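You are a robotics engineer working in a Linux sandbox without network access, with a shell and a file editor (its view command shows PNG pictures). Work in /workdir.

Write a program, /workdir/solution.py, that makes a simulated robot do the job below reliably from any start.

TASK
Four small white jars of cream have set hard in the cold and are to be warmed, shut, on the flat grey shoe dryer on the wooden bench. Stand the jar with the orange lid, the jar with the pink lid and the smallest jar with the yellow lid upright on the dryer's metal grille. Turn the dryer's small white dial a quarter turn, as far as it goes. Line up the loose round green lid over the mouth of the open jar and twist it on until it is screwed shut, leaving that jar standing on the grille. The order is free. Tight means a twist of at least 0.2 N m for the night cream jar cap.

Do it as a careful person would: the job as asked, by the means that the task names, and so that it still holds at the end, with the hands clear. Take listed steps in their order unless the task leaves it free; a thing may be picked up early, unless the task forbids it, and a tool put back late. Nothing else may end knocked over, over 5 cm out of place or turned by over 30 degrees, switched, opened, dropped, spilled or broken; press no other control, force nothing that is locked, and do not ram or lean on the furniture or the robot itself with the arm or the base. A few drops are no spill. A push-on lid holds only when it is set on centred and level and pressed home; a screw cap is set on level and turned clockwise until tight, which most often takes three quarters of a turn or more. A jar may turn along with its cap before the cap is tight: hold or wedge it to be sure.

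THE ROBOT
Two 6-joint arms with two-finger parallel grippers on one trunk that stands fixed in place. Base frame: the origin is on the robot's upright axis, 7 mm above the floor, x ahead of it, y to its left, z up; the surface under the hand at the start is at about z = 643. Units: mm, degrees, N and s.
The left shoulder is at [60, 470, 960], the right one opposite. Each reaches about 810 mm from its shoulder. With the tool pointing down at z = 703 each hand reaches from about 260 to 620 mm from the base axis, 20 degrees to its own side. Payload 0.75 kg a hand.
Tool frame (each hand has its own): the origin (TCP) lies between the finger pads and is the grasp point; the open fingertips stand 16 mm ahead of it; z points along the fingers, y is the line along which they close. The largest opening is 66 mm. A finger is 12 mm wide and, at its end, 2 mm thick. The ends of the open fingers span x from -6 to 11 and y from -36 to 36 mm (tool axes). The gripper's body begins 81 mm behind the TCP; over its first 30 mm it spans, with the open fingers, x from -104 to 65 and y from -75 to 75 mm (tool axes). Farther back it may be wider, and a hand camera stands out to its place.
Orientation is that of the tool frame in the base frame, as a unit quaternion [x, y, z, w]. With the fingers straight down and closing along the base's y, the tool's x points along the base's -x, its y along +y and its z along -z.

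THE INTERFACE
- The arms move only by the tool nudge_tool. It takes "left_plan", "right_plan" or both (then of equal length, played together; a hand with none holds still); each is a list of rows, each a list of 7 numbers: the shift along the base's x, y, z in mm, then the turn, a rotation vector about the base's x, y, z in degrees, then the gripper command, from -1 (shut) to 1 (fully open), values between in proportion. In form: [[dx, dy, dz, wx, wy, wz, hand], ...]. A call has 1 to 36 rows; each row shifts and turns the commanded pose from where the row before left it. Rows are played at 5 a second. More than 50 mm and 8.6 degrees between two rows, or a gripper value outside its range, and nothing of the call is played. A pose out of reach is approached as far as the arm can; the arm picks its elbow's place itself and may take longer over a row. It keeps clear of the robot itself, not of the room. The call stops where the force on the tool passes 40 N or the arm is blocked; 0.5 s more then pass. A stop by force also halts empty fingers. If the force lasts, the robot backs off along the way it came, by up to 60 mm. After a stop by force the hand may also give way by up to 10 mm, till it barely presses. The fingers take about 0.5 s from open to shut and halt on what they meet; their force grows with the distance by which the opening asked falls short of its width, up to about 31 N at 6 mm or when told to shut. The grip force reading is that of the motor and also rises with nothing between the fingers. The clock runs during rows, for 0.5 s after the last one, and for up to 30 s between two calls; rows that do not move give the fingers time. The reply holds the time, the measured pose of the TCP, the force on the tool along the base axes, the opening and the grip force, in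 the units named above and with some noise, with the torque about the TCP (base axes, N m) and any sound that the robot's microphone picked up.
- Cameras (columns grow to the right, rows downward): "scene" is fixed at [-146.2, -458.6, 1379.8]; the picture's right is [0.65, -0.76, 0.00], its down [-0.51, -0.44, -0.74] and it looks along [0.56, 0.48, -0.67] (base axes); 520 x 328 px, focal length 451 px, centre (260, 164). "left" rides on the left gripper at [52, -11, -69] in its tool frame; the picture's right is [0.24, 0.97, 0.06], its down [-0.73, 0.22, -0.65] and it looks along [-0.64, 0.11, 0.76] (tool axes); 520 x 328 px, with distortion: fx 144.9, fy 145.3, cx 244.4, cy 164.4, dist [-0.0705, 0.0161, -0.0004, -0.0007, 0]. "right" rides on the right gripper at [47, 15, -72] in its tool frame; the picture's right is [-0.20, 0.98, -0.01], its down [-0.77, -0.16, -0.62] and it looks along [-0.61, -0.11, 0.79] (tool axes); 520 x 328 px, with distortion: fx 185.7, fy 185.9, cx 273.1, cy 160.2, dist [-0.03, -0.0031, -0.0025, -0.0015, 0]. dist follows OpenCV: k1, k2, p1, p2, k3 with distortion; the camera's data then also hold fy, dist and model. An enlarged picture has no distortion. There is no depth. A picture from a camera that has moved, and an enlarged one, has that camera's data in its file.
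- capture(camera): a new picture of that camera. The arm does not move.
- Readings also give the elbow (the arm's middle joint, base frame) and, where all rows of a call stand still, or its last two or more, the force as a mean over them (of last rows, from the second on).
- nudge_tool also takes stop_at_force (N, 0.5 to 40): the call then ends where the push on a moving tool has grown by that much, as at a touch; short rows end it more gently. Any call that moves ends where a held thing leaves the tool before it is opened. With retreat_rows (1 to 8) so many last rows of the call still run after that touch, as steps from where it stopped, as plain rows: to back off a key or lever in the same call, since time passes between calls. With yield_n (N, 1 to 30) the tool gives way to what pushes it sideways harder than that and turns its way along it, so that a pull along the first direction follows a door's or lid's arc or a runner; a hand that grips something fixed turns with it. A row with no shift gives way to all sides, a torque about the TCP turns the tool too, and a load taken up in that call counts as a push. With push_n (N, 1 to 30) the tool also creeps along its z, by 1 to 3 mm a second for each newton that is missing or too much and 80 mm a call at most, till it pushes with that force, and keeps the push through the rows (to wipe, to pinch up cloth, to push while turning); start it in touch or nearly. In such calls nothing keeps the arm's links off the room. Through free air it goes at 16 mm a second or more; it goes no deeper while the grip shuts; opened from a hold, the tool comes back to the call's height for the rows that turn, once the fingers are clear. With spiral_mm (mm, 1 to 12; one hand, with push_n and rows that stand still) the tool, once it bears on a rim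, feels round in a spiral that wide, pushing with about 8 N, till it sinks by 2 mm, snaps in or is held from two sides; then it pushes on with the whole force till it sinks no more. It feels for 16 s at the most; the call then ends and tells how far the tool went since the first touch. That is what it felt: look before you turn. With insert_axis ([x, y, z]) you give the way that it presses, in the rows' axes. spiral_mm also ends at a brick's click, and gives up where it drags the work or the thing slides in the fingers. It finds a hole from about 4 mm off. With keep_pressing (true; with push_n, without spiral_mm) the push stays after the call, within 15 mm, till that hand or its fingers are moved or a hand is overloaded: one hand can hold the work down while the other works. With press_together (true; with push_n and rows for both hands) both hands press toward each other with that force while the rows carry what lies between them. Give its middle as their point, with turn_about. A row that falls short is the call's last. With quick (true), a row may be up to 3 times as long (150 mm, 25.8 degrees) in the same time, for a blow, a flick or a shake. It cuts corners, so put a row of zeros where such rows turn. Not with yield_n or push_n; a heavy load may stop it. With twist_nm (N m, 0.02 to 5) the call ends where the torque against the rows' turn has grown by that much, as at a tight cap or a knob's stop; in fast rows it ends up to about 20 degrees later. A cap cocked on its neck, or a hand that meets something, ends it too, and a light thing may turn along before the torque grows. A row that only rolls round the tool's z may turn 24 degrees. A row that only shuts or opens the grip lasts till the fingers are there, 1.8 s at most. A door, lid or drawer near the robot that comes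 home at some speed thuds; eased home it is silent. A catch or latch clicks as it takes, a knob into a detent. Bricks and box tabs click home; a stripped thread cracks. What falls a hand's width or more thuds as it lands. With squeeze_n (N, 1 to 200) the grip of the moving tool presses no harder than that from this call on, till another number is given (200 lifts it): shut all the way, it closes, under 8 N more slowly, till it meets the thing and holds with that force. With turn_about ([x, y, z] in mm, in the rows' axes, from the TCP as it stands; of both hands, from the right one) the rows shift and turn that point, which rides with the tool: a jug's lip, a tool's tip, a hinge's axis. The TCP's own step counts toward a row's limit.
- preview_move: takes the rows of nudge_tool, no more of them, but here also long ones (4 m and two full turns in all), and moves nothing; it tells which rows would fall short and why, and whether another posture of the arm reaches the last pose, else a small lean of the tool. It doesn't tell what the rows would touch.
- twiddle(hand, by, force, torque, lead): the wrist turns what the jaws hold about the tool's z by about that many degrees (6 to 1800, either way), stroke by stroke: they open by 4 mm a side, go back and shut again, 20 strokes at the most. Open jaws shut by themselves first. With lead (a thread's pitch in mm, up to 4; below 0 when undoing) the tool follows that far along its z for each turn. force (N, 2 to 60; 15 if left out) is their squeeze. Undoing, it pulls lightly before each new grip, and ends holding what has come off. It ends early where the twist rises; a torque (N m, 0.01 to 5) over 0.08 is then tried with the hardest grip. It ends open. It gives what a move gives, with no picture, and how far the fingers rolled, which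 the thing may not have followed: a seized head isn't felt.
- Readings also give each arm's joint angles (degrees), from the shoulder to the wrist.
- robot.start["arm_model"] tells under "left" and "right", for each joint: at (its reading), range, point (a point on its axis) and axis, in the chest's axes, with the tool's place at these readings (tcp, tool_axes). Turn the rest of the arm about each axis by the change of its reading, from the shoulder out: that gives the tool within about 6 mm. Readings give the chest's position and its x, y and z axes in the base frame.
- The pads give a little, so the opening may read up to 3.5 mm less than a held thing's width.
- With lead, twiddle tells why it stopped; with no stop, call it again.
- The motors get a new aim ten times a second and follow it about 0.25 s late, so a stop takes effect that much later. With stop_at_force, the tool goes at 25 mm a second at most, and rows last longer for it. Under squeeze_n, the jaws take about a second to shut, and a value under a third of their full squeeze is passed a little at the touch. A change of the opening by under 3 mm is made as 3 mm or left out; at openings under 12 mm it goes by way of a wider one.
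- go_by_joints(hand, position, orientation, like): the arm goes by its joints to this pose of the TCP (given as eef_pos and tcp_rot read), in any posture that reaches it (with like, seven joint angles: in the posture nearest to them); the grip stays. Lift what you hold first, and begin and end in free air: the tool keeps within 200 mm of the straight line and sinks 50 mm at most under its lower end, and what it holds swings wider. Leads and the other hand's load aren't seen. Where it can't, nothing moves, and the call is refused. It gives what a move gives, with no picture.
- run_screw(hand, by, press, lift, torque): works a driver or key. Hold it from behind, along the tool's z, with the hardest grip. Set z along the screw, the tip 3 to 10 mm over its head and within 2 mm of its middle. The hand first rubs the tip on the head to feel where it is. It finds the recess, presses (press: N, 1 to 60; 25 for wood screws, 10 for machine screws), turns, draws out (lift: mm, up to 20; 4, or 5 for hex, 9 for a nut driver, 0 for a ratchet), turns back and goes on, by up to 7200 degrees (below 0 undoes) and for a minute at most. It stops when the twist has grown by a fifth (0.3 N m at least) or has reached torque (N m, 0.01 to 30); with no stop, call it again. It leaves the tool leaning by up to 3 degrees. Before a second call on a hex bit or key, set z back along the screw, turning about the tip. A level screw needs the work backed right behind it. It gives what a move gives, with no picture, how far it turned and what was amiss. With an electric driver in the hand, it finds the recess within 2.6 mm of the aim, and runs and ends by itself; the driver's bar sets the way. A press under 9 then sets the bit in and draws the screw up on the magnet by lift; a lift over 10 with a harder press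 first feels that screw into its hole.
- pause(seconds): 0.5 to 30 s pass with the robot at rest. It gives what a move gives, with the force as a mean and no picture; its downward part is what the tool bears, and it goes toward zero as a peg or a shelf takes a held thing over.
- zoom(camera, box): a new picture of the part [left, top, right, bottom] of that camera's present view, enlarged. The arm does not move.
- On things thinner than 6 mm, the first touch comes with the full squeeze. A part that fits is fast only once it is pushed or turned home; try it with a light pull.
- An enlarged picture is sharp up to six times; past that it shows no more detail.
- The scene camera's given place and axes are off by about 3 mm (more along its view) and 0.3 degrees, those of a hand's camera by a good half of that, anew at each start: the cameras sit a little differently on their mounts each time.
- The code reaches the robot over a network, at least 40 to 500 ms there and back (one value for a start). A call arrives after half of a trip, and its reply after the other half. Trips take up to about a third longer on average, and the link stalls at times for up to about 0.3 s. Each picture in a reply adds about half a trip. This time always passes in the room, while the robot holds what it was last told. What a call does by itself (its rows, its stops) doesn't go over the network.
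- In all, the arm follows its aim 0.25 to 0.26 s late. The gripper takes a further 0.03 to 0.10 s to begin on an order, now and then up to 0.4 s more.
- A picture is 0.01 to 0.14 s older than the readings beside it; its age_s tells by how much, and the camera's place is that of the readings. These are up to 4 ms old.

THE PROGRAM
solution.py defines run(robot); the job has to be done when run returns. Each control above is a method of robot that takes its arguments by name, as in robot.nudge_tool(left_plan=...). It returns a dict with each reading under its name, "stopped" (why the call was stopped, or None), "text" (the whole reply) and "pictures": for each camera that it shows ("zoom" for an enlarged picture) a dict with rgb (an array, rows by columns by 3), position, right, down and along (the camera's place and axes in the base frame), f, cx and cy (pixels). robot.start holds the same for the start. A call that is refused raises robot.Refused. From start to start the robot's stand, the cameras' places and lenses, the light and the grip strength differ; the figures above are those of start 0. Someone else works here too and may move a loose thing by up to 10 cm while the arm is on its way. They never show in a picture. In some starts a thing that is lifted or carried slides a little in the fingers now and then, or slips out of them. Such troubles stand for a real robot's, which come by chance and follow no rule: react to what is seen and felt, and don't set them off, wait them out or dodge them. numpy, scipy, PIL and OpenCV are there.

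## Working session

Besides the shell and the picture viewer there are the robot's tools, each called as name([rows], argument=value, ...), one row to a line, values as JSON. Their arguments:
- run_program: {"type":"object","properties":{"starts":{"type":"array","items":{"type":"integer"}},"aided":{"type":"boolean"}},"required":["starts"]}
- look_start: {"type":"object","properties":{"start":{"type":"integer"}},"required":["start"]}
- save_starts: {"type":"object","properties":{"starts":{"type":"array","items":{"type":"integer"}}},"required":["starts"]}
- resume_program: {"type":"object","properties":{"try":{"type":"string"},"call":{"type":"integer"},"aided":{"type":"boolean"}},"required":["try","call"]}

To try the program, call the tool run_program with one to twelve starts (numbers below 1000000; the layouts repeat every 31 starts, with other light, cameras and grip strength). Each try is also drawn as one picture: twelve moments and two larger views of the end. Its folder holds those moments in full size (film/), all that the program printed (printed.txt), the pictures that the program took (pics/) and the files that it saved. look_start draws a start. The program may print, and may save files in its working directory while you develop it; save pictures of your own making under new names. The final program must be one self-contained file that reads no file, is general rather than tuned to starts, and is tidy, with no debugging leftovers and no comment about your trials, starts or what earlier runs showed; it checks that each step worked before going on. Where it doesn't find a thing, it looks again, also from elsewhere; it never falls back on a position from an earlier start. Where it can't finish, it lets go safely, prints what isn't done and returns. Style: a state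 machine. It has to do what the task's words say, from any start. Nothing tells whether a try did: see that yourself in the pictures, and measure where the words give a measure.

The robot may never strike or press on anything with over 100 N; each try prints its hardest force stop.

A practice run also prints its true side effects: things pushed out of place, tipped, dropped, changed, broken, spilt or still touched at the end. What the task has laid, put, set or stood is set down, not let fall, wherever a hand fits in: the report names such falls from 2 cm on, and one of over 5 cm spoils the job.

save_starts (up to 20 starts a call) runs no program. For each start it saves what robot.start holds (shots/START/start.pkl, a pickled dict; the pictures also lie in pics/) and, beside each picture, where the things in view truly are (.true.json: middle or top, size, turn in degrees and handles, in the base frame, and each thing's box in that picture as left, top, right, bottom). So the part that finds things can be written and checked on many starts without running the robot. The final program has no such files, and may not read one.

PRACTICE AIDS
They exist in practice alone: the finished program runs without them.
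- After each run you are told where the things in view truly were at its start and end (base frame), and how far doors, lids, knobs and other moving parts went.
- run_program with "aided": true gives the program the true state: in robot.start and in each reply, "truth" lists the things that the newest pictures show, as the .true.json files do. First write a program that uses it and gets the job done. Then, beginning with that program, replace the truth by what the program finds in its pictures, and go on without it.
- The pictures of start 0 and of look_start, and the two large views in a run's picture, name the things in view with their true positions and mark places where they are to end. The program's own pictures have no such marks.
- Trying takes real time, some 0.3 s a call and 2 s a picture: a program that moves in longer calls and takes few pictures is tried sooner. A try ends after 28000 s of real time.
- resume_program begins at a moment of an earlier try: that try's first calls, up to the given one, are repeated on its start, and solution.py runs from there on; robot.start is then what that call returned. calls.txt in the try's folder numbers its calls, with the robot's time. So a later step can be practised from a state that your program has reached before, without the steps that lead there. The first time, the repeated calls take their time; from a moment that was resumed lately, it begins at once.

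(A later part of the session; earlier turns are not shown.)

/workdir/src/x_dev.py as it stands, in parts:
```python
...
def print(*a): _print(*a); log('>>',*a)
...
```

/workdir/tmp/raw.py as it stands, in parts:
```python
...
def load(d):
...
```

```bash
cd /workdir; cat src/b_arm.py; cat src/x_dev.py
```

```text
# ---------------------------------------------------------------------------------- arms

POSE_WEIGHTS = np.array([1.0, 1.0, 1.0, 4.0, 4.0, 4.0])


class Setback(Exception):
    """A step did not go as planned."""


def pose_miss(target, pose):
    """The shift and the turn from a pose to a target, weighted to be of like size."""
    return np.r_[target.p - pose.p, rotvec(target.R @ pose.R.T)] * POSE_WEIGHTS


class Chain:
    """Forward and inverse kinematics of one arm, in the base frame."""

    def __init__(self, model, chest):
        self.used = [i for i, axis in enumerate(model["axis"]) if np.linalg.norm(axis) > 0.5]
        self.at = np.array(model["at"], float)[self.used]
        self.limits = np.array(model["range"], float)[self.used]
        self.points = chest.apply(np.array(model["point"])[self.used])
        self.axes = np.array([unit(chest.R @ model["axis"][i]) for i in self.used])
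        axes = Rotation.from_matrix(np.array(model["tool_axes"]).T).as_matrix()
        self.tool = chest @ Pose(model["tcp"], axes)
        self.shoulder = self.points[1]
        self.wrist = self.tool.local(self.points[4])

    def adjusted(self, offsets, frame):
        """This chain with offsets added to its joints' readings, and moved as a whole."""
        chain = copy.copy(self)
        chain.at, chain.points, chain.axes = self.at - offsets, frame.apply(self.points), self.axes @ frame.R.T
        chain.tool, chain.shoulder = frame @ self.tool, chain.points[1]
        return chain

    def links(self, q):
        """A point on each joint's axis, the axes, and the tool's pose."""
        R, p = np.eye(3), np.zeros(3)
        points, axes = np.empty((6, 3)), np.empty((6, 3))
        for i, turn in enumerate(rot(self.axes * (q - self.at)[:, None])):
            points[i], axes[i] = R @ self.points[i] + p, R @ self.axes[i]
            R = R @ turn
            p = points[i] - R @ self.points[i]
        return points, axes, Pose(p, R) @ self.tool

    def sight_gaps(self, q, eye, points):
        """How near the arm's middle line comes to the line from the eye to each point."""
        joints, _, tool = self.links(q)
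        corners = np.vstack([joints[[1, 2, 4]], tool.p]) - eye
        body = np.vstack([np.linspace(a, b, 8) for a, b in zip(corners, corners[1:])])
        sights = (points - eye) / np.linalg.norm(points - eye, axis=1, keepdims=True)
        return np.sqrt(np.abs((body ** 2).sum(1) - (sights @ body.T) ** 2).min(1))

    def forward(self, q):
        """The tool's pose and the Jacobian (mm and degrees for each degree)."""
        points, axes, tool = self.links(q)
        return tool, np.vstack([np.radians(np.cross(axes, tool.p - points)).T, axes.T])

    def inverse(self, target, q):
        """Joint angles near q that give the target, or None where there are none."""
        for _ in range(40):
            tool, J = self.forward(q)
            miss = pose_miss(target, tool)
            if np.abs(miss).max() < 0.02:
                return q
            J = J * POSE_WEIGHTS[:, None]
            step = np.linalg.solve(J.T @ J + 0.01 * np.eye(6), J.T @ miss)
            q = q + step * min(1.0, 25.0 / np.abs(step).max())
        return None

    def margin(self, q):
        """How far the joints are from their limits, and the wrist from flipping."""
        return min(*(q - self.limits[:, 0]), *(self.limits[:, 1] - q), q[4] / 4 - 1.0, (80.0 - abs(q[3])) / 4)

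    def posture(self, target):
        """The elbow-up joint angles for the target, if they are within their limits."""
        q = self.at.copy()
        q[0] += self.axes[0, 2] * wrap(heading(target.p - self.shoulder) - heading(self.tool.p - self.shoulder))
        tool = self.forward(q)[0]
        roll = rotvec((rot(swing(tool.R[:, 2], target.R[:, 2])) @ tool.R).T @ target.R)[2]
        q[5] += roll * (self.axes[5] @ self.tool.R[:, 2])
        q = self.inverse(target, q)
        return wrap(q) if q is not None and self.margin(wrap(q)) > 0 else None


class Arm:
    """One arm: its readings, its true pose, and moves that allow for its soft joints.

    Its model gives poses as they are read and commanded, its chain as they truly are.
    """

    def __init__(self, robot, name, readings):
        self.robot, self.name, self.readings = robot, name, readings
        chest = Pose(readings["chest position"], np.array(readings["chest axes"]).T)
        self.model = self.chain = Chain(readings["arm_model"][name], chest)
        self.fixes = []
        read = self.read_pose()
        self.aim = read.moved(turn=swing(read.R[:, 2], -UP))
        self.lag, self.trim = np.zeros(6), np.zeros(6)
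        self.opening = FULL_OPENING
        self.lens = View(readings["pictures"][name])
        self.mount = self.read_mount = read.inv() @ self.lens.pose
        self.cast = self.zoom_cast = None

    def read(self, key):
        return np.array(self.readings[f"{self.name}_{key}"], float)

    def read_pose(self):
        return Pose(self.read("eef_pos"), Rotation.from_quat(self.read("tcp_rot")).as_matrix())

    def joints(self):
        measured = self.read("joint angles")[self.model.used]
        fitted = self.model.inverse(self.read_pose(), measured)
        return measured if fitted is None else fitted

    def aimed_joints(self):
        """The joint angles that the motors strive for."""
        q = self.joints()
        aimed = self.model.inverse(self.aim, q)
        if aimed is None or np.abs(aimed - q).max() > 9.0:
            aimed = q + self.lag
            self.aim = self.model.forward(aimed)[0]
        return aimed

    def twist(self):
        """The torque with which the tool turns something clockwise."""
        return float(-self.read("moment") @ self.read_pose().R[:, 2])

    def pose(self):
        """Where the tool truly is, as far as the camera has told."""
        return self.chain.forward(self.joints())[0]

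    def camera(self):
        return self.pose() @ self.mount

    def correct(self, pose):
        """Take in a true pose of the tool, and learn the joints' errors from all such poses."""
        self.fixes = [(self.joints(), pose), *self.fixes[:19]]

        def chain(x):
            return self.model.adjusted(x[:6], Pose(np.zeros(3), np.eye(3)).moved(x[6:9], UP * x[9], pose.p))

        def residuals(x):
            trial = chain(x)
            misses = [pose_miss(seen, trial.forward(q)[0]) for q, seen in self.fixes]
            return np.r_[soften(np.ravel(misses), 1.5), x / np.r_[JOINT_ERROR, 5.0, 7.0, 6.0, 0.6]]

        learnt = chain(least_squares(residuals, np.zeros(10), max_nfev=8, method="dogbox", x_scale=20.0).x)
        self.chain = learnt.adjusted(0.0, pose @ learnt.forward(self.fixes[0][0])[0].inv())

    def azimuth(self, point):
        return heading(point - self.chain.shoulder)

    def stretch(self, pose):
        """How far the wrist is from the shoulder at a true pose."""
        return np.linalg.norm(pose.apply(self.chain.wrist) - self.chain.shoulder)

    def cramp(self, pose):
        """The cost of bringing the joints so near to their limits."""
        q = self.chain.posture(pose)
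        return math.inf if q is None else max(6.0 - self.chain.margin(q), 0.0) ** 2

    def strain(self, pose):
        """The cost of reaching so far."""
        stretch = self.stretch(pose)
        return 0.4 * max(stretch - 545.0, 0.0) if stretch < 595.0 else math.inf

    def play(self, rows, **options):
        """Play rows of shift and turn with the present opening. Returns why they stopped, or None."""
        grip = 2 * self.opening / FULL_OPENING - 1
        for i in range(0, len(rows), 36):
            plan = [[float(x) for x in row] + [grip] for row in rows[i:i + 36]]
            reply = self.robot.nudge_tool(**{f"{self.name}_plan": plan}, **options)
            self.readings.update(reply)
            if reply["stopped"]:
                self.aim, self.lag = self.read_pose(), np.zeros(6)
                return reply["stopped"]
            for row in plan:
                self.aim = self.aim.moved(row[:3], row[3:6])
        return None

    def set_opening(self, opening, **options):
        """Move the fingers; returns the opening that they come to."""
        self.opening = opening
        self.play([np.zeros(6)] * 6, **options)
        return float(self.read("width"))

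    def aim_through(self, start, postures, step, **options):
        """Move the aim from one set of joint angles through the others."""
        rows, command = [], self.model.forward(start)[0]
        for q in postures:
            pose = self.model.forward(q)[0]
            row = np.r_[pose.p - command.p, rotvec(pose.R @ command.R.T)]
            parts = int(max(np.linalg.norm(row[:3]) / step, np.linalg.norm(row[3:]) / 8.5)) + 1
            rows += [row / parts] * parts
            command = pose
        return self.play(rows, **options)

    def follow(self, postures, **options):
        """Pass through postures in free air, taking up the joints' play wherever they reverse."""
        anchor, aims = self.joints(), []
        start = self.aimed_joints()
        sag = start - anchor - self.lag
        for q in postures:
            moving = np.abs(q - anchor) > 0.08
            self.lag = np.where(moving, np.sign(q - anchor) * JOINT_PLAY, self.lag)
            anchor = np.where(moving, q, anchor)
            aims.append(q + sag + self.lag)
        return self.aim_through(start, aims, 49.0, **options)

    def line(self, poses):
        """The postures for a row of true poses, each near the one before."""
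        postures = [self.joints()]
        for pose in poses:
            postures.append(self.chain.inverse(pose, postures[-1]))
            if postures[-1] is None:
                raise Setback("a pose is out of reach")
        return postures[1:]

    def glide(self, target, step=25.0, turn_step=8.0):
        """Go along a straight line to a true pose."""
        start = self.pose()
        shift, turn = target.p - start.p, rotvec(target.R @ start.R.T)
        count = int(max(np.linalg.norm(shift) / step, np.linalg.norm(turn) / turn_step)) + 1
        shares = np.linspace(0.0, 1.0, count + 1)[1:]
        stopped = self.follow(self.line([start.moved(shift * share, turn * share) for share in shares]))
        if stopped:
            raise Setback(stopped)

    def arc(self, first, last, step=30.0):
        """Postures between two others, and the tool's true poses at them."""
        a, b = self.chain.forward(first)[0], self.chain.forward(last)[0]
        count = int(max(np.linalg.norm(a.p - b.p) / step, np.abs(last - first).max() / 7.0)) + 1
        postures = np.linspace(first, last, count + 1)
        return postures, [self.chain.forward(q)[0] for q in postures]

    def sweep(self, goal):
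        """Go by the joints to a posture, in legs short enough for the sag not to add up."""
        postures, poses = self.arc(self.joints(), goal)
        legs = int(np.linalg.norm(poses[-1].p - poses[0].p) / 150.0) + 1
        for leg in np.array_split(postures[1:], legs):
            stopped = self.follow(leg)
            if stopped:
                raise Setback(stopped)

    def settle(self, target, within=1.0, tries=9):
        """Take up what is left of the way to a true pose, asking a little less with each try."""
        for k in range(tries + 1):
            if k:
                self.glide(target, step=6.0)
            miss = pose_miss(target, self.pose()) / POSE_WEIGHTS
            if max(math.hypot(*miss[:2]), 0.7 * abs(miss[2]), math.hypot(*miss[3:])) < within + 4.0 * (k / tries) ** 2:
                return
        raise Setback("the hand does not get to its place")

    def lower(self, first, most):
        """Go straight down, by first and then in short steps, until something bears the hand."""
        start = self.pose()
        for depth in np.arange(first, most, 4.0):
            self.glide(start.moved(-UP * depth), step=3.0)
            if self.pose().p[2] > start.p[2] - depth + 3.0 or self.read("force")[2] > 13.0:
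                break

    def bear(self, force, turn=0.0, hold=None):
        """Bring the push nearer to so many newtons straight down, and roll the hand clockwise by turn.

        The joints that do not push are steered toward the posture hold.
        """
        q, start = self.joints(), self.aimed_joints()
        lack = (UP * force - self.read("force")) * [0.12, 0.12, 0.7]
        change = -JOINT_GIVE * (lack @ np.degrees(self.chain.forward(q)[1][:3])) / 1000
        if hold is not None:
            trim = 0.8 * self.trim + 0.35 * (hold - q) * (JOINT_GIVE == 0)
            change, self.trim = change + trim - self.trim, trim
        else:
            self.trim = np.zeros(6)
        change[5] = turn * (self.chain.axes[5] @ self.chain.tool.R[:, 2])
        self.lag = np.zeros(6)
        stopped = self.aim_through(start, np.linspace(start, start + change, 6)[1:], 5.0)
        if stopped:
            raise Setback(stopped)

    def take_in(self, view):
        """Bring the read pose up to the time of a view, as the arm may have settled since. Returns the view."""
        if view:
            hand = view.pose @ self.read_mount.inv()
            self.readings[f"{self.name}_eef_pos"] = hand.p
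            self.readings[f"{self.name}_tcp_rot"] = Rotation.from_matrix(hand.R).as_quat()
        return view

    def capture(self):
        return self.take_in(capture(self.robot, self.name))

    def zoom(self, points):
        return self.take_in(zoom_on(self.robot, self.name, self.lens.project(points, self.camera()), self.lens))


def capture(robot, name):
    return View(robot.capture(camera=name)["pictures"][name])


def zoom_on(robot, name, px, lens):
    """An enlarged view of the part of a camera's picture round these pixels; None if they are out of it."""
    px = px[np.isfinite(px).all(1)]
    if len(px) == 0:
        return None
    size = [lens.width, lens.height]
    low, high = np.clip(px.min(0) - 4, 0, size).astype(int), np.clip(px.max(0) + 4, 0, size).astype(int)
    if (high - low).min() < 16:
        return None
    return View(robot.zoom(camera=name, box=[int(x) for x in (*low, *high)])["pictures"]["zoom"])


# ----------------------------------------------------------------------------- clearance


def box_points(low, high, step=14.0):
    """Points all over the faces of a box."""
    spans = [np.linspace(a, b, int((b - a) / step) + 2) for a, b in zip(low, high)]
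    points = np.stack(np.meshgrid(*spans), -1).reshape(-1, 3)
    return points[((points == low) | (points == high)).any(1)]


def hand_points():
    """Points on the open hand, in the tool's frame."""
    z = np.arange(FINGERTIP[2], -75.0, -7.0)
    edges = [np.interp(-z, [-16, 30, 47, 75], values) for values in FINGER_EDGES]
    fingers = [np.column_stack([x, side * y, z]) for x in edges[:2] for y in edges[2:] for side in (-1, 1)]
    return np.vstack(fingers + [box_points(low, high, 20.0) for low, high in HAND_BOXES])


def can_points(top, axis, radius, height):
    """Points round the side of a round thing."""
    rim = radius * circle(axis, 12)
    return np.vstack([top - axis * depth + rim for depth in np.linspace(0, height, 4)])


def box_gap(points, low, high):
    outside = np.maximum(low - points, points - np.array(high))
    return np.linalg.norm(outside.clip(0), axis=-1) + outside.max(-1).clip(None, 0)


def can_gap(points, top, radius):
    outside = np.stack([np.linalg.norm((points - top)[..., :2], axis=-1) - radius, points[..., 2] - top[2]], -1)
    return np.linalg.norm(outside.clip(0), axis=-1) + outside.max(-1).clip(None, 0)


def clearances(poses, shape, dryer, cans):
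    """For each pose of the hand, the least gap between its shape and the room."""
    points = np.array([pose.apply(shape) for pose in poses], np.float32)
    local = dryer.local(points).astype(np.float32)
    gaps = [box_gap(points, *PLATFORM)] + [box_gap(local, *box) for box in FIXTURES]
    gaps += [can_gap(points, top, radius) for top, radius in cans]
    return np.min([gap.min(1) for gap in gaps], 0)


import pickle, time, os
np.set_printoptions(precision=1,suppress=True,linewidth=250)
LOG=open('log.txt','w'); DATA=[]; JOB=None
_print=print
def log(*a): _print(*a,file=LOG,flush=True)
def print(*a): _print(*a); log('>>',*a)
NAMES={PINK:'face cream jar cap',ORANGE:'chest rub jar cap',YELLOW:'lip balm jar cap',LID:'night cream jar cap',SHUT_JAR:'night cream jar cap',OPEN_JAR:'night cream jar'}
NAMES.update({LYING[j]:NAMES[j] for j in LYING})
TRUTH={}; STATE=[State.SURVEY]
def upd(r):
    for t in r.get('truth') or []:
        o=TRUTH.get(t['name']); TRUTH[t['name']]=t
        if o and JOB and JOB.dryer and 'centre' in t and 'jar' in t['name'] and not (JOB.load and NAMES[JOB.load.thing][:8]==t['name'][:8]):
            d=np.linalg.norm(np.subtract(t['centre'],o['centre']))
            if d>12 and (t['name'].endswith('cap') or t['name'].startswith('night')): log('  MOVED',t['name'],JOB.dryer.local(o['centre']).round(),'to',JOB.dryer.local(t['centre']).round(),'tilt',t['tilt'],'call',JOB.robot.n)
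def true_dryer():
    g=TRUTH['shoe dryer grille']; return Pose(g['top'],rot([0,0,g['yaw']]))
def true_top(thing):
    t=TRUTH.get(NAMES[thing])
    if t is None or 'shoe dryer grille' not in TRUTH: return None
    return JOB.dryer.apply(true_dryer().local(np.array(t['centre'])+UP*(27 if thing is OPEN_JAR else 0 if thing.length else 6.25)))
def err(thing,p):
    t=true_top(thing)
    return None if t is None or p is None else (p-t)@JOB.dryer.R
def short(thing): return thing.name.split()[-2]+('J' if thing is SHUT_JAR else 'L' if thing.length else '')
class Proxy:
    def __init__(s,r): s.r=r; s.start=r.start; s.Refused=r.Refused; s.n=0; s.t=0; upd(r.start)
    def __getattr__(s,k):
        def f(**a):
            out=getattr(s.r,k)(**a); s.n+=1; s.t=out.get('t',s.t); upd(out)
            if out.get('stopped'): log('   STOP call',s.n,out['stopped'][:150])
            return out
        return f
def hook(cls,name,after):
    old=getattr(cls,name) if cls else globals()[name]
    def f(*a,**k):
        r=old(*a,**k); after(r,*a,**k); return r
    setattr(cls,name,f) if cls else globals().__setitem__(name,f)
def rel():
    j,c=TRUTH.get('night cream jar'),TRUTH.get('night cream jar cap')
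    if not(j and c): return ''
    D=true_dryer(); return f"jar {D.local(j['centre']).round()[:2]} cap {D.local(c['centre']).round()} t{c['tilt']} rel {int((j['yaw']-c['yaw'])%360)}"
for st in State:
    if hasattr(Job,st.name.lower()) and st is not State.CHOOSE:
        def mk(st,old):
            def f(self):
                STATE[0]=st; snapshot(self,st); log('==',st.name,'call',self.robot.n,'t',self.robot.t,'cpu',round(time.process_time())); return old(self)
            return f
        setattr(Job,st.name.lower(),mk(st,getattr(Job,st.name.lower())))
hook(Job,'measure',lambda r,s,th,reach,ax=None: log('  measure',short(th),*((s.dryer.local(s.places[th]),'err',err(th,s.places[th]),*(('axis',r[1]@s.dryer.R*57,rel()) if ax else ())) if r else ('FAILED true at',true_top(th) is not None and s.dryer.local(true_top(th)),rel() if ax else ''))))
hook(Job,'note_things',lambda r,s,*a: log('  noted',*[f'{short(t)}{s.dryer.local(p).round()[:2]}e{None if err(t,p) is None else int(np.linalg.norm(err(t,p)))}' for t,p in s.places.items()]))
hook(Job,'measure_lying',lambda r,s,th,ax=None: log('  lying',s.dryer.local(r[0]),'err',err(th,r[0]),'dir',round(heading(r[1])),'true',NAMES[th] in TRUTH and round(heading(np.subtract(TRUTH[NAMES[th]]['centre'],TRUTH[NAMES[th][:-4]]['centre'])))))
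hook(None,'place_scores',lambda r,v,c,cast,th,tops: th.length and (log('   lying spot %.2f'%r.max(),err(th,tops[r.argmax()])),keep('lying',v,c,th.name,cast)))
hook(Job,'best_option',lambda r,s,o,skip=None,**k: log('  plan',r[0].name,s.dryer.local(r[1].p).round(),'lean',round(math.degrees(math.acos(-r[1].R[2,2].clip(-1,1)))),'q',r[0].chain.posture(r[1]).round(),'gap',clearances([r[1]],HAND,s.dryer,s.cans(skip))[0].round()))
hook(Job,'check_load',lambda r,s: log('  load',s.load.top,s.load.axis*57,'w',s.arm.read('width'),'z %.1f'%s.dryer.local(s.arm.pose().apply(s.load.top))[2],'err',err(s.load.thing,s.arm.pose().apply(s.load.top))))
hook(Arm,'bear',lambda r,s,f,turn=0,hold=None: VERBOSE and log('  bear',round(f),JOB.dryer.local(s.pose().apply(FINGERTIP)).round(),'F',s.read('force').round(),'tw %.2f'%s.twist(),'' if hold is None else (s.joints()-hold)[[0,3,4]],rel()))
VERBOSE=False
hook(Job,'stroke',lambda r,s,*a: log('  stroke',' '.join('%.2f'%x for x in r),rel()))
hook(Job,'turn_lid',lambda r,s,*a: log('  turned',rel()))
hook(None,'fit_lid',lambda r,v,c,th,*a: keep('held' if a[2]>5 else 'lid',v,c,th.name,JOB.dryer.local(a[0][0]),(r[1] if r else a[1][0])@JOB.dryer.R,JOB.arm.cast,r and JOB.dryer.local(r[0])) or r is None and log('   fit_lid failed',short(th)))
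hook(Arm,'glide',lambda r,s,t,**k: (STATE[0] is State.SET_LID and k.get('step')==2 or STATE[0] is State.TURN_LID_OVER and k.get('step')==3) and log('  hook miss',s.pose().p-t.p,'F',s.read('force').round(),rel()))
hook(Arm,'set_opening',lambda r,s,o,**k: o==0 and log('  shut',r,'grip',s.read('grip_force')))
_correct=Arm.correct
def correct(s,pose):
    p=s.pose(); log('  correct',pose.p-p.p,rotvec(pose.R@p.R.T)); _correct(s,pose); POSES.append(('grille',s.name,s.joints(),pose.p,pose.R,s.read('force')))
Arm.correct=correct
def keep(tag,view,camera,*more):
    D=JOB.dryer.inv(); c=D@camera
    DATA.append(dict(tag=tag,pic=dict(rgb=view.rgb,position=c.p,right=c.R[:,0],down=c.R[:,1],along=c.R[:,2],f=view.f[0],fy=view.f[1],cx=view.centre[0],cy=view.centre[1],dist=view.dist),more=more,truth=dict(TRUTH)))
hook(None,'place_scores',lambda r,v,c,cast,th,tops: 27<len(tops)<2000 and not th.length and (COL.append((th.name,v.sample(chroma(v),tops[r.argmax()][None],c)[0]-cast,r.max())),r.max()<.45 and (log('   weak spot %.2f'%r.max()),keep('weak',v,c,th.name,cast,JOB.dryer.local(tops.mean(0))))))
hook(None,'place_scores',lambda r,v,c,cast,th,tops: STATE[0] is State.INSPECT and log('  inspect',short(th),'%.2f'%r.max()))
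hook(None,'fit_mouth',lambda r,v,c,t,l: keep('spot',v,c,JOB.arm.zoom_cast))
hook(None,'fit_mount',lambda r,v,m,w: r is None and (log('  fit_mount failed'),keep('mount',v,JOB.dryer@m,w)))
hook(Job,'note_things',lambda r,s,v,c,cast: keep('note',v,c,cast))
hook(None,'fit_dial',lambda r,v,c,t: keep('dial',v,c) or log('  dial',r and JOB.dryer.local(r[0])-DIAL_TOP,'true',TRUTH.get('shoe dryer dial',{}).get('now')))
hook(Job,'agreement',lambda r,s,v,c: (keep('calib',v,c,r,s.dryer.local(s.arm.read_pose().p)),log('  agree %.2f'%r,(c@s.arm.mount.inv()).p-s.arm.read_pose().p)) if r>-1.5 else 0)
RAW=[]; POSES=[]; COL=[]
hook(Arm,'play',lambda r,s,*a,**k: r or RAW.append((s.name,STATE[0].name,s.aim.p,s.aim.R,s.joints(),s.read('force'),s.read('moment'))))
SNAP={'raw':RAW,'poses':POSES,'col':COL}; RESUME=None
def snapshot(j,st):
    P=lambda p: p and (p.p,p.R)
    SNAP[j.robot.n,st.name]=pickle.dumps(dict(dryer=P(j.dryer),se=P(j.scene_error),arm=j.arm and j.arm.name,load=j.load and (j.load.thing.name,*j.load[1:]),places=[(s.thing.name+'L'*bool(s.thing.length),s.top,s.score) for s in j.places.sightings],upset=[t.name for t in j.upset],
      plain={k:v for k,v in vars(j).items() if k not in('robot','arms','scene_lens','dryer','arm','load','places','tries','survey','scene_error','upset')},tries={k:v for k,v in j.tries.items() if isinstance(k,str)},
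      arms=[dict(aim=P(a.aim),mount=P(a.mount),**{k:getattr(a,k) for k in('lag','trim','opening','zoom_cast','cast')},fixes=[(q,P(p)) for q,p in a.fixes],chain=(a.chain.at,a.chain.points,a.chain.axes,P(a.chain.tool))) for a in j.arms]))
def restore(robot):
    global JOB
    d,key=RESUME; S=pickle.load(open(f'/workdir/runs/{d}/snap.pkl','rb')); z=pickle.loads(S[key]); TRUTH.update({**S['truth0'],**TRUTH})
    robot.start={**S['start'],**{k:v for k,v in robot.start.items() if k!='pictures'}}; robot.n=key[0]; j=JOB=Job(robot); T={t.name+'L'*bool(t.length):t for t in NAMES}; j.upset={T[n] for n in z.get('upset',[])}
    vars(j).update(z['plain']); j.tries.update(z['tries']); j.dryer=Pose(*z['dryer']); j.scene_error=Pose(*z.get('se',(np.zeros(3),np.eye(3)))); j.arm={a.name:a for a in j.arms}.get(z['arm'])
    j.load=z['load'] and Load(T[z['load'][0]],*z['load'][1:]); j.places.revise(bool,[Sighting(T[n],p,c) for n,p,c in z['places']]); j.places.last=dict(j.places)
    for a,v in zip(j.arms,z['arms']): vars(a).update(v); a.aim=Pose(*v['aim']); a.mount=Pose(*v['mount']); a.fixes=[(q,Pose(*p)) for q,p in a.fixes]; c=a.chain=copy.copy(a.model); c.at,c.points,c.axes,t=v['chain']; c.tool=Pose(*t); c.shoulder=c.points[1]
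    j.survey=lambda: State[key[1]]
def run(robot):
    global JOB
    if RESUME: restore(Proxy(robot))
    else: JOB=Job(Proxy(robot))
    SNAP['start']=dict(JOB.robot.start); SNAP['truth0']=dict(TRUTH)
    try: JOB.run()
    finally:
        log('end call',JOB.robot.n,'t',JOB.robot.t,'cpu',round(time.process_time()),rel()); pickle.dump(DATA,open('data.pkl','wb')); pickle.dump(SNAP,open('snap.pkl','wb'))
```

```bash
cd /workdir; ls runs/059_start179 runs/059_start179/pics | head -80; sed -n 86,132p runs/059_start179/calls.txt | cut -c1-260
```

```text
runs/059_start179:
calls.txt
data.pkl
film
film.png
log.txt
pics
printed.txt
snap.pkl
solution.py

runs/059_start179/pics:
000_left.json
000_left.png
000_right.json
000_right.png
000_scene.json
000_scene.png
001_scene.json
001_scene.png
008_zoom.json
008_zoom.png
009_zoom.json
009_zoom.png
016_zoom.json
016_zoom.png
017_right.json
017_right.png
029_zoom.json
029_zoom.png
030_left.json
030_left.png
034_left.json
034_left.png
035_zoom.json
035_zoom.png
039_zoom.json
039_zoom.png
046_left.json
046_left.png
047_zoom.json
047_zoom.png
051_zoom.json
051_zoom.png
060_left.json
060_left.png
077_zoom.json
077_zoom.png
090_right.json
090_right.png
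091_zoom.json
091_zoom.png
093_right.json
093_right.png
094_zoom.json
094_zoom.png
097_zoom.json
097_zoom.png
103_zoom.json
103_zoom.png
105_zoom.json
105_zoom.png
111_right.json
111_right.png
112_zoom.json
112_zoom.png
113_zoom.json
113_zoom.png
115_right.json
115_right.png
128_zoom.json
128_zoom.png
137_zoom.json
137_zoom.png
143_zoom.json
143_zoom.png
146_zoom.json
146_zoom.png
153_zoom.json
153_zoom.png
86 102.0 s zoom
87 103.5 s nudge_tool
88 103.8 s zoom
89 105.1 s nudge_tool
90 108.8 s nudge_tool
91 109.8 s nudge_tool
92 110.8 s nudge_tool
93 111.1 s capture
94 111.6 s zoom
95 112.1 s zoom
96 113.9 s nudge_tool
97 114.2 s capture
98 115.4 s nudge_tool
99 116.4 s nudge_tool
100 117.9 s nudge_tool
101 119.1 s nudge_tool
102 120.2 s nudge_tool
103 121.2 s nudge_tool
104 123.6 s nudge_tool
105 125.1 s nudge_tool
106 126.7 s nudge_tool
107 128.1 s nudge_tool
108 128.4 s zoom
109 130.5 s nudge_tool
110 131.7 s nudge_tool
111 133.9 s nudge_tool
112 136.2 s nudge_tool
113 138.0 s nudge_tool
114 139.7 s nudge_tool
115 140.0 s zoom
116 142.4 s nudge_tool
117 143.8 s nudge_tool
118 145.2 s nudge_tool
119 146.8 s nudge_tool
120 147.0 s zoom
121 150.5 s nudge_tool
122 152.6 s nudge_tool
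123 152.9 s zoom
124 155.9 s nudge_tool
125 157.7 s nudge_tool
126 159.8 s nudge_tool
127 161.0 s nudge_tool
128 162.2 s nudge_tool
129 162.4 s zoom
130 165.0 s zoom
131 168.6 s nudge_tool
132 170.8 s nudge_tool
```

View /workdir/runs/059_start179/film.png

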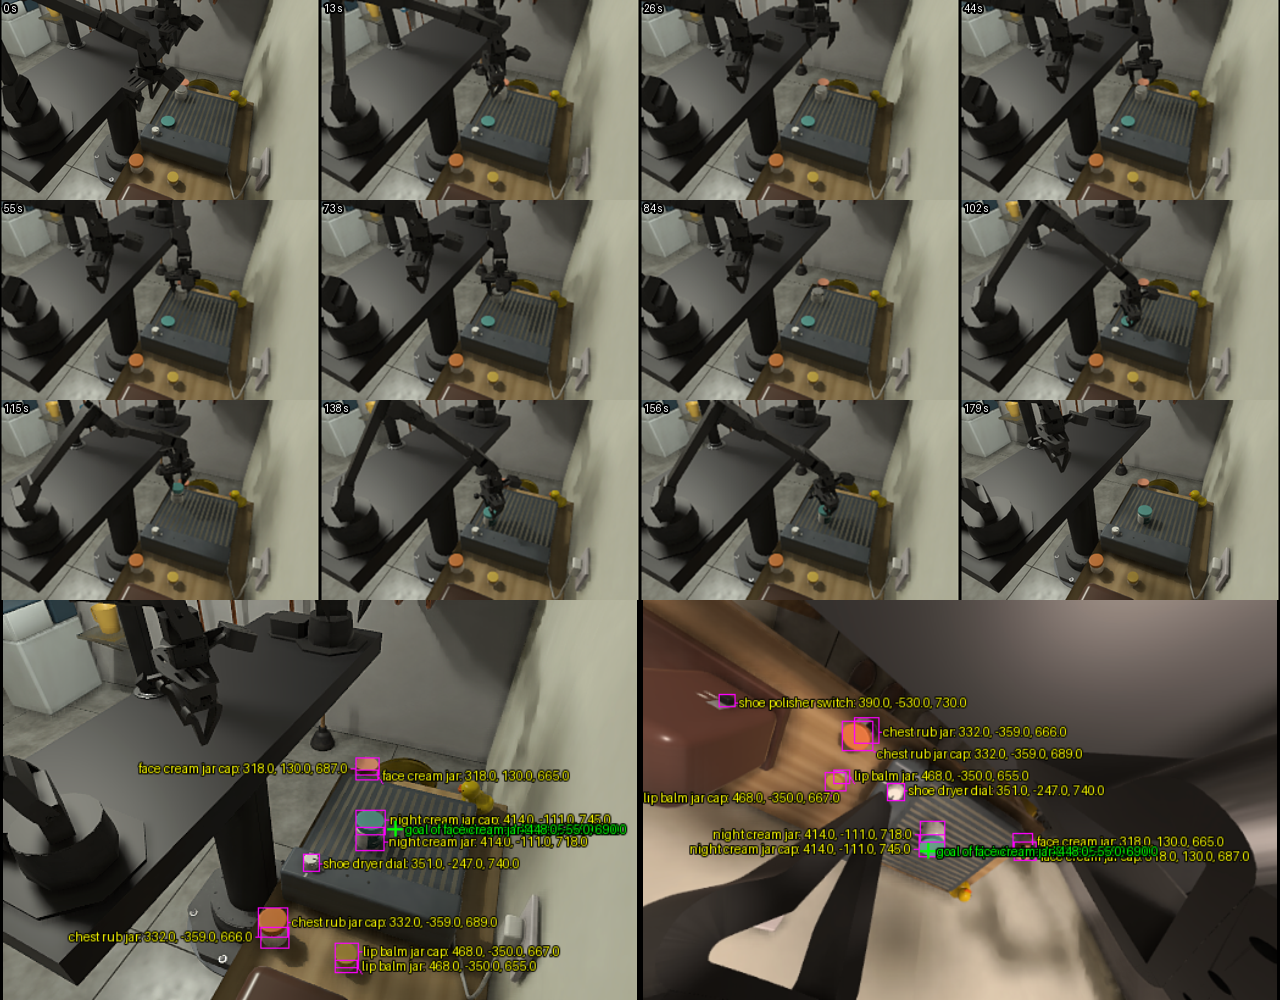

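```bash
cd /workdir; cat runs/059_start179/printed.txt | cut -c1-250; python3 - <<'E'
import pickle,numpy as np
np.set_printoptions(precision=1,suppress=True,linewidth=200)
S=pickle.load(open('runs/059_start179/snap.pkl','rb'))
for r in S['raw']:
    if r[1] in('SET_LID','RECOVER','FINISH'): print(r[0],r[1],r[2],r[4],r[5],r[6]*10)
E
grep -h "hook miss" runs/059_start1[78]*/log.txt | head -70
```

```text
SET_LID: stopped in row 3 (right hand): the force on the tool passed its limit at 40 N (the readings are from after the stop); the commanded pose is now the measured one
RECOVER: stopped in row 4 (right hand): the force on the tool passed its limit at 40 N (the readings are from after the stop); the commanded pose is now the measured one
RECOVER: stopped in row 3 (right hand): the force on the tool passed its limit at 40 N (the readings are from after the stop); the commanded pose is now the measured one
RECOVER: stopped in row 5 (right hand): the force on the tool passed its limit at 40 N (the readings are from after the stop); the commanded pose is now the measured one
RECOVER: stopped in row 2 (right hand): the force on the tool passed its limit at 40 N (the readings are from after the stop); the commanded pose is now the measured one
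RECOVER: there is no clear way to bring a hand there
RECOVER: there is no clear way to bring a hand there
Not done: screw the green lid on tight
Not done: stand the jar with the green lid on the grille
Not done: stand the jar with the orange lid on the grille
Not done: stand the jar with the yellow lid on the grille
Not done: stand the jar with the pink lid on the grille
Not done: turn the dial as far as it goes
right SET_LID [ 367.9 -145.3  751.9] [46.1 39.5 96.2  0.8 45.3 -2.1] [10.2 10.4 -9.5] [ 2.7 -1.7 -0.4]
right SET_LID [410.1 -50.6 779.8] [  49.3   52.9   60.1    1.6   69.1 -105.3] [-14.5 -18.9   3.1] [ 2.4 -1.2 -0.5]
right SET_LID [412.1 -47.1 798.3] [  49.6   53.    59.9    1.5   69.5 -105.9] [-1.6 -3.6 -5.9] [ 3.1 -1.7 -0.7]
right SET_LID [414.4 -48.2 801.2] [  49.6   52.3   60.5    1.4   68.5 -105.7] [17.3 19.6 -5.9] [-2.6  2.   0.2]
right SET_LID [338.1  -3.4 797.3] [ 58.5  50.8  64.3   1.2  66.1 -96.5] [13.3 22.  -5.8] [-2.3  2.5  0.4]
right SET_LID [334.6  -4.1 776.7] [ 58.9  51.2  63.7   1.2  66.5 -95.3] [-10.8 -18.    4. ] [-1.7  2.   0.1]
right SET_LID [335.7  -7.8 770.9] [ 58.9  51.6  63.7   1.1  66.4 -96.1] [-4.7 -6.3  4.7] [-3.3  1.3  0.2]
right SET_LID [335.  -11.5 787.3] [ 58.6  43.1  82.4   1.6  44.  -96.7] [ 9.5 17.1 -6.7] [-1.7  2.2 -0.2]
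right SET_LID [331.4 -15.1 785.3] [ 58.8  38.5  94.    0.6  27.  -95.8] [ 8.9 14.4 -8.9] [-2.4  0.9 -0.2]
right SET_LID [329.5 -16.4 768.3] [ 58.9  38.5  94.1   1.2  26.4 -96.3] [-1.3 -4.1  4.9] [-3.1  1.1  0.1]
right SET_LID [329.6 -17.5 765.5] [ 58.9  38.7  94.2   0.7  26.5 -95.9] [ -5.8 -11.4   3.4] [ 2.9 -1.1 -0.2]
right SET_LID [336.5  -5.1 765.3] [ 58.9  40.8  90.3   0.5  28.4 -95.7] [ -8.2 -15.3   4. ] [ 2.7 -1.2  0. ]
right SET_LID [339.4  -1.  764.4] [ 58.8  44.4  81.6   2.   40.4 -96.8] [ -9.2 -15.5   3.3] [ 1.8 -1.8  0.1]
right SET_LID [342.5   1.3 762.3] [ 58.8  49.   71.5   0.7  53.1 -95.7] [-10.9 -17.3   3.6] [ 2.8 -0.7  0.1]
right RECOVER [343.3   3.3 804.6] [ 58.7  48.4  67.3   1.   61.  -95.7] [-1.6 -2.8 -8.2] [ 2.1 -2.  -0.1]
right RECOVER [343.6   3.4 812.5] [ 58.7  47.   67.7   0.9  60.5 -95.7] [14.  22.  -6.5] [-3.3  1.2  0.2]
right RECOVER [363.9 -76.3 810.4] [ 52.8  38.7  82.9  -0.4  56.9 -47. ] [12.8 17.2 -7.4] [-0.8 -0.1  0.3]
right RECOVER [ 366.3 -149.1  803.9] [46.6 32.3 95.7  0.1 53.9 -5.7] [11.2 12.9 -7.7] [-2.9  2.3  0.5]
right RECOVER [ 363.9 -153.9  727.9] [46.3 37.2 96.4  0.2 45.3 -5.8] [ 2.   3.4 26. ] [-3.7  4.9  0.9]
right RECOVER [ 365.2 -147.8  750. ] [46.3 35.7 99.5  0.6 40.5 -6.4] [10.2 10.8  4.1] [-3.6  3.3 -0.3]
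right RECOVER [ 354.2 -159.   723.6] [ 46.2  35.6 100.1   0.7  39.2  -6.7] [ 9.9  9.2 30.6] [-3.2  2.5  0.2]
right RECOVER [ 346.6 -166.2  713. ] [ 46.2  35.6 100.1   0.7  39.3  -6.8] [-1.4 -2.8 33.7] [ 3.1 -4.9  0.3]
right RECOVER [ 409.4 -119.2  726.8] [45.1 43.6 83.7  1.  47.3 -6.7] [-17.2 -14.4  27.5] [ 2.  -1.6  0. ]
right RECOVER [ 408.  -120.4  725.2] [45.  42.7 85.9  1.3 43.3 -7.3] [ 3.   6.5 24.8] [-4.   3.2  0.3]
right RECOVER [ 400.1 -131.3  705.2] [45.1 42.7 87.3  0.9 40.9 -5.9] [ 1.5  5.8 29.6] [-1.1  2.9 -0.7]
right RECOVER [ 394.3 -139.1  692.3] [44.9 43.6 87.3  1.1 41.5 -7.5] [-9.2 -6.2 33. ] [ 7.9 -4.6  0.1]
right RECOVER [ 390.1 -144.   685.1] [45.  43.6 87.2  0.9 41.9 -7.1] [-9.1 -3.7 37.3] [ 6.3 -5.7  0.8]
right FINISH [ 412.6 -115.4  726.9] [44.9 43.8 86.7  0.9 42.2 -7.1] [-12.9 -12.8  15.9] [-1.8  4.3  0.2]
right FINISH [ 412.6 -115.4  726.9] [44.9 44.8 86.6  0.7 41.6 -6.8] [-2.3 -3.   5.3] [-1.9  3.  -0.5]
right FINISH [ 409.8 -117.7  785.3] [44.9 38.6 89.1  1.  45.3 -7. ] [11.6 11.2 -7.2] [ 1.7 -2.9  0.3]
right FINISH [ 330.7 -143.6  887.5] [ 49.7  18.3 100.5   1.   56.8  -7.2] [10.3 10.8 -3.2] [ 2.1 -1.8  0. ]
right FINISH [ 243.9 -202.4  955.5] [ 54.8  -3.  113.5   0.8  67.5  -6.9] [ 8.6 10.4  0.7] [ 2.5 -2.3  0.2]
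right FINISH [ 166.  -279.6  986.1] [ 59.7 -23.2 125.7   0.7  78.7  -6.8] [5.6 8.  2.8] [ 2.6 -2.  -0.3]
right FINISH [ 165.5 -279.2  975.3] [ 59.9 -22.8 126.5   0.7  78.6  -6.6] [0.5 1.2 6.8] [-3.7  0.7  0.3]
right FINISH [ 167.8 -276.3  985.9] [ 59.9 -23.7 126.5   0.8  77.9  -7.2] [3.3 6.9 1.7] [-3.4  0.6  0. ]
  hook miss [-1.4 -1.7  0.7] F [-15.   0.   4.] jar [-80. -94.] cap [-75. -95.  65.] t24 rel 277
  hook miss [-0.3  0.3 -1.4] F [-16.   0.   3.] jar [-81. -93.] cap [-80. -94.  59.] t17 rel 277
  hook miss [ 1.2  0.7 -0.1] F [-18.  -0.   4.] jar [-82. -91.] cap [-83. -91.  57.] t10 rel 277
  hook miss [1.7 0.9 1.3] F [-16.   2.   4.] jar [-86. -89.] cap [-84. -91.  56.] t5 rel 279
  hook miss [ 0.2 -0.7  1.2] F [-17.   0.   5.] jar [-82. -90.] cap [-81. -91.  55.] t2 rel 279
  hook miss [-0.1 -1.1  1.2] F [-15.  -5.   4.] jar [-83. -93.] cap [-81. -95.  65.] t22 rel 255
  hook miss [-0.1 -1.1  0.1] F [-15.  -5.   4.] jar [-84. -93.] cap [-83. -93.  61.] t15 rel 256
  hook miss [ 0.8 -0.3 -0.1] F [-18.  -5.   6.] jar [-86. -92.] cap [-86. -92.  57.] t8 rel 257
  hook miss [ 1.3 -0.1  1.4] F [-18.  -4.   6.] jar [-87. -91.] cap [-87. -91.  56.] t3 rel 259
  hook miss [ 2.2 -0.1  2. ] F [-14.  -4.   6.] jar [-88. -92.] cap [-87. -91.  55.] t1 rel 259
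  hook miss [-0.6 -0.9 -1.7] F [ -8. -15.   4.] jar [ -59. -103.] cap [ -57. -104.   63.] t22 rel 249
  hook miss [-1.3  0.7 -0.8] F [ -9. -16.   3.] jar [ -61. -102.] cap [ -61. -103.   61.] t15 rel 249
  hook miss [ 0.6  0.  -0.1] F [-11. -17.   4.] jar [ -62. -101.] cap [ -62. -100.   58.] t8 rel 250
  hook miss [-0.4 -0.9  0.4] F [-10. -15.   5.] jar [-84. -91.] cap [-82. -94.  61.] t22 rel 265
  hook miss [0.  0.5 0.5] F [-10. -15.   6.] jar [-86. -91.] cap [-86. -92.  59.] t15 rel 266
  hook miss [0.8 0.6 2.7] F [-11. -17.   7.] jar [-86. -90.] cap [-87. -90.  57.] t7 rel 267
  hook miss [2.3 3.  3.8] F [ -9. -15.   9.] jar [-91. -87.] cap [-90. -88.  56.] t3 rel 271
  hook miss [2.3 2.9 4.2] F [ -8. -16.  11.] jar [-89. -89.] cap [-89. -89.  55.] t1 rel 270
  hook miss [-3.  -1.2 -2.5] F [-12. -15.   4.] jar [ -22. -103.] cap [ -21. -106.   62.] t21 rel 256
  hook miss [ 0.1 -0.2 -1.1] F [-13. -15.   4.] jar [ -25. -101.] cap [ -24. -101.   59.] t15 rel 257
  hook miss [ 0.9 -0.2  0.3] F [-15. -16.   5.] jar [ -26. -100.] cap [-25. -99.  57.] t8 rel 258
  hook miss [1.6 0.4 1.7] F [-14. -18.   5.] jar [-28. -97.] cap [-26. -98.  56.] t3 rel 254
  hook miss [1.1 0.8 2.1] F [-15. -17.   6.] jar [-27. -99.] cap [-27. -99.  55.] t1 rel 254
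  hook miss [ 0.  -1.9 -1.1] F [-15.  -5.   4.] jar [-81. -94.] cap [-77. -95.  63.] t24 rel 261
  hook miss [-0.8  1.4 -0.1] F [-16.  -4.   4.] jar [-83. -93.] cap [-81. -96.  61.] t17 rel 261
  hook miss [ 0.3 -1.6  0.2] F [-17.  -4.   4.] jar [-83. -92.] cap [-83. -91.  58.] t10 rel 263
  hook miss [ 1.5 -0.3  0.7] F [-15.  -5.   5.] jar [-85. -91.] cap [-85. -91.  57.] t5 rel 262
  hook miss [1.6 0.8 1.5] F [-16.  -5.   6.] jar [-86. -92.] cap [-85. -93.  56.] t2 rel 262
  hook miss [ 0.5  0.6 -0.8] F [ -8. -17.   5.] jar [-84. -93.] cap [-82. -95.  62.] t22 rel 256
  hook miss [-0.5  1.2 -0.2] F [-11. -18.   4.] jar [-86. -93.] cap [-85. -94.  60.] t15 rel 257
  hook miss [-0.8  1.4  0.2] F [-12. -19.   4.] jar [-87. -92.] cap [-87. -93.  57.] t8 rel 257
  hook miss [-0.5  1.5  1.3] F [-11. -19.   4.] jar [-88. -92.] cap [-88. -92.  56.] t3 rel 262
  hook miss [0.4 1.3 1.9] F [-13. -21.   6.] jar [-87. -91.] cap [-87. -91.  55.] t1 rel 262
  hook miss [ 0.  -0.5 -2.1] F [ -9. -13.   5.] jar [-83. -94.] cap [-81. -97.  61.] t22 rel 256
  hook miss [ 0.2  0.5 -0.2] F [-10. -11.   4.] jar [-85. -94.] cap [-84. -95.  60.] t15 rel 257
  hook miss [0.2 0.2 0.7] F [-11. -13.   5.] jar [-85. -93.] cap [-85. -94.  57.] t8 rel 258
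  hook miss [0.8 0.6 2.3] F [ -9. -14.   5.] jar [-88. -92.] cap [-87. -92.  56.] t3 rel 261
  hook miss [1.7 1.4 2.4] F [-10. -12.   7.] jar [-87. -92.] cap [-87. -92.  55.] t1 rel 260
  hook miss [-0.5  1.2  0.2] F [-10. -13.   5.] jar [ -45. -100.] cap [ -40. -102.   67.] t28 rel 252
  hook miss [-0.9  1.9 -0.3] F [-12. -12.   4.] jar [ -46. -100.] cap [ -43. -100.   63.] t22 rel 253
  hook miss [ 0.2 -0.2 -1.7] F [-13. -14.   4.] jar [-45. -97.] cap [-43. -97.  59.] t15 rel 255
  hook miss [ 1.2  0.4 -0.4] F [-13. -15.   4.] jar [-45. -97.] cap [-44. -96.  58.] t10 rel 256
  hook miss [ 0.1 -0.1 -0. ] F [-14. -16.   3.] jar [-45. -97.] cap [-43. -97.  57.] t6 rel 256
  hook miss [-1.9 -2.  -0.5] F [-10. -13.   4.] jar [ -3. -97.] cap [ -2. -99.  63.] t22 rel 254
  hook miss [ 0.4 -0.  -0.5] F [-12. -14.   4.] jar [ -6. -95.] cap [ -5. -96.  60.] t15 rel 254
  hook miss [ 0.7 -0.5  0.2] F [-13. -14.   4.] jar [ -7. -94.] cap [ -7. -94.  57.] t8 rel 255
  hook miss [ 1.4  0.3 -0.6] F [-13. -16.   5.] jar [ -8. -93.] cap [ -8. -93.  55.] t0 rel 255
  hook miss [1.6 1.2 2.1] F [-14. -16.   5.] jar [ -7. -95.] cap [ -8. -94.  56.] t3 rel 254
  hook miss [-0.5 -0.4  3.3] F [-11. -13.   4.] jar [  -6. -101.] cap [  -5. -103.   65.] t22 rel 273
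  hook miss [ 2.2 -1.1  0. ] F [-11. -16.   6.] jar [ -7. -99.] cap [ -6. -99.  58.] t16 rel 275
  hook miss [2.3 1.8 1.3] F [-12. -16.   8.] jar [ -9. -98.] cap [-10. -98.  56.] t8 rel 275
  hook miss [ 0.7  0.5 -0.3] F [-12. -16.   6.] jar [ -8. -99.] cap [ -8. -99.  55.] t1 rel 277
  hook miss [0.  0.7 2. ] F [-12. -16.   6.] jar [  -7. -101.] cap [  -8. -100.   56.] t4 rel 277
```

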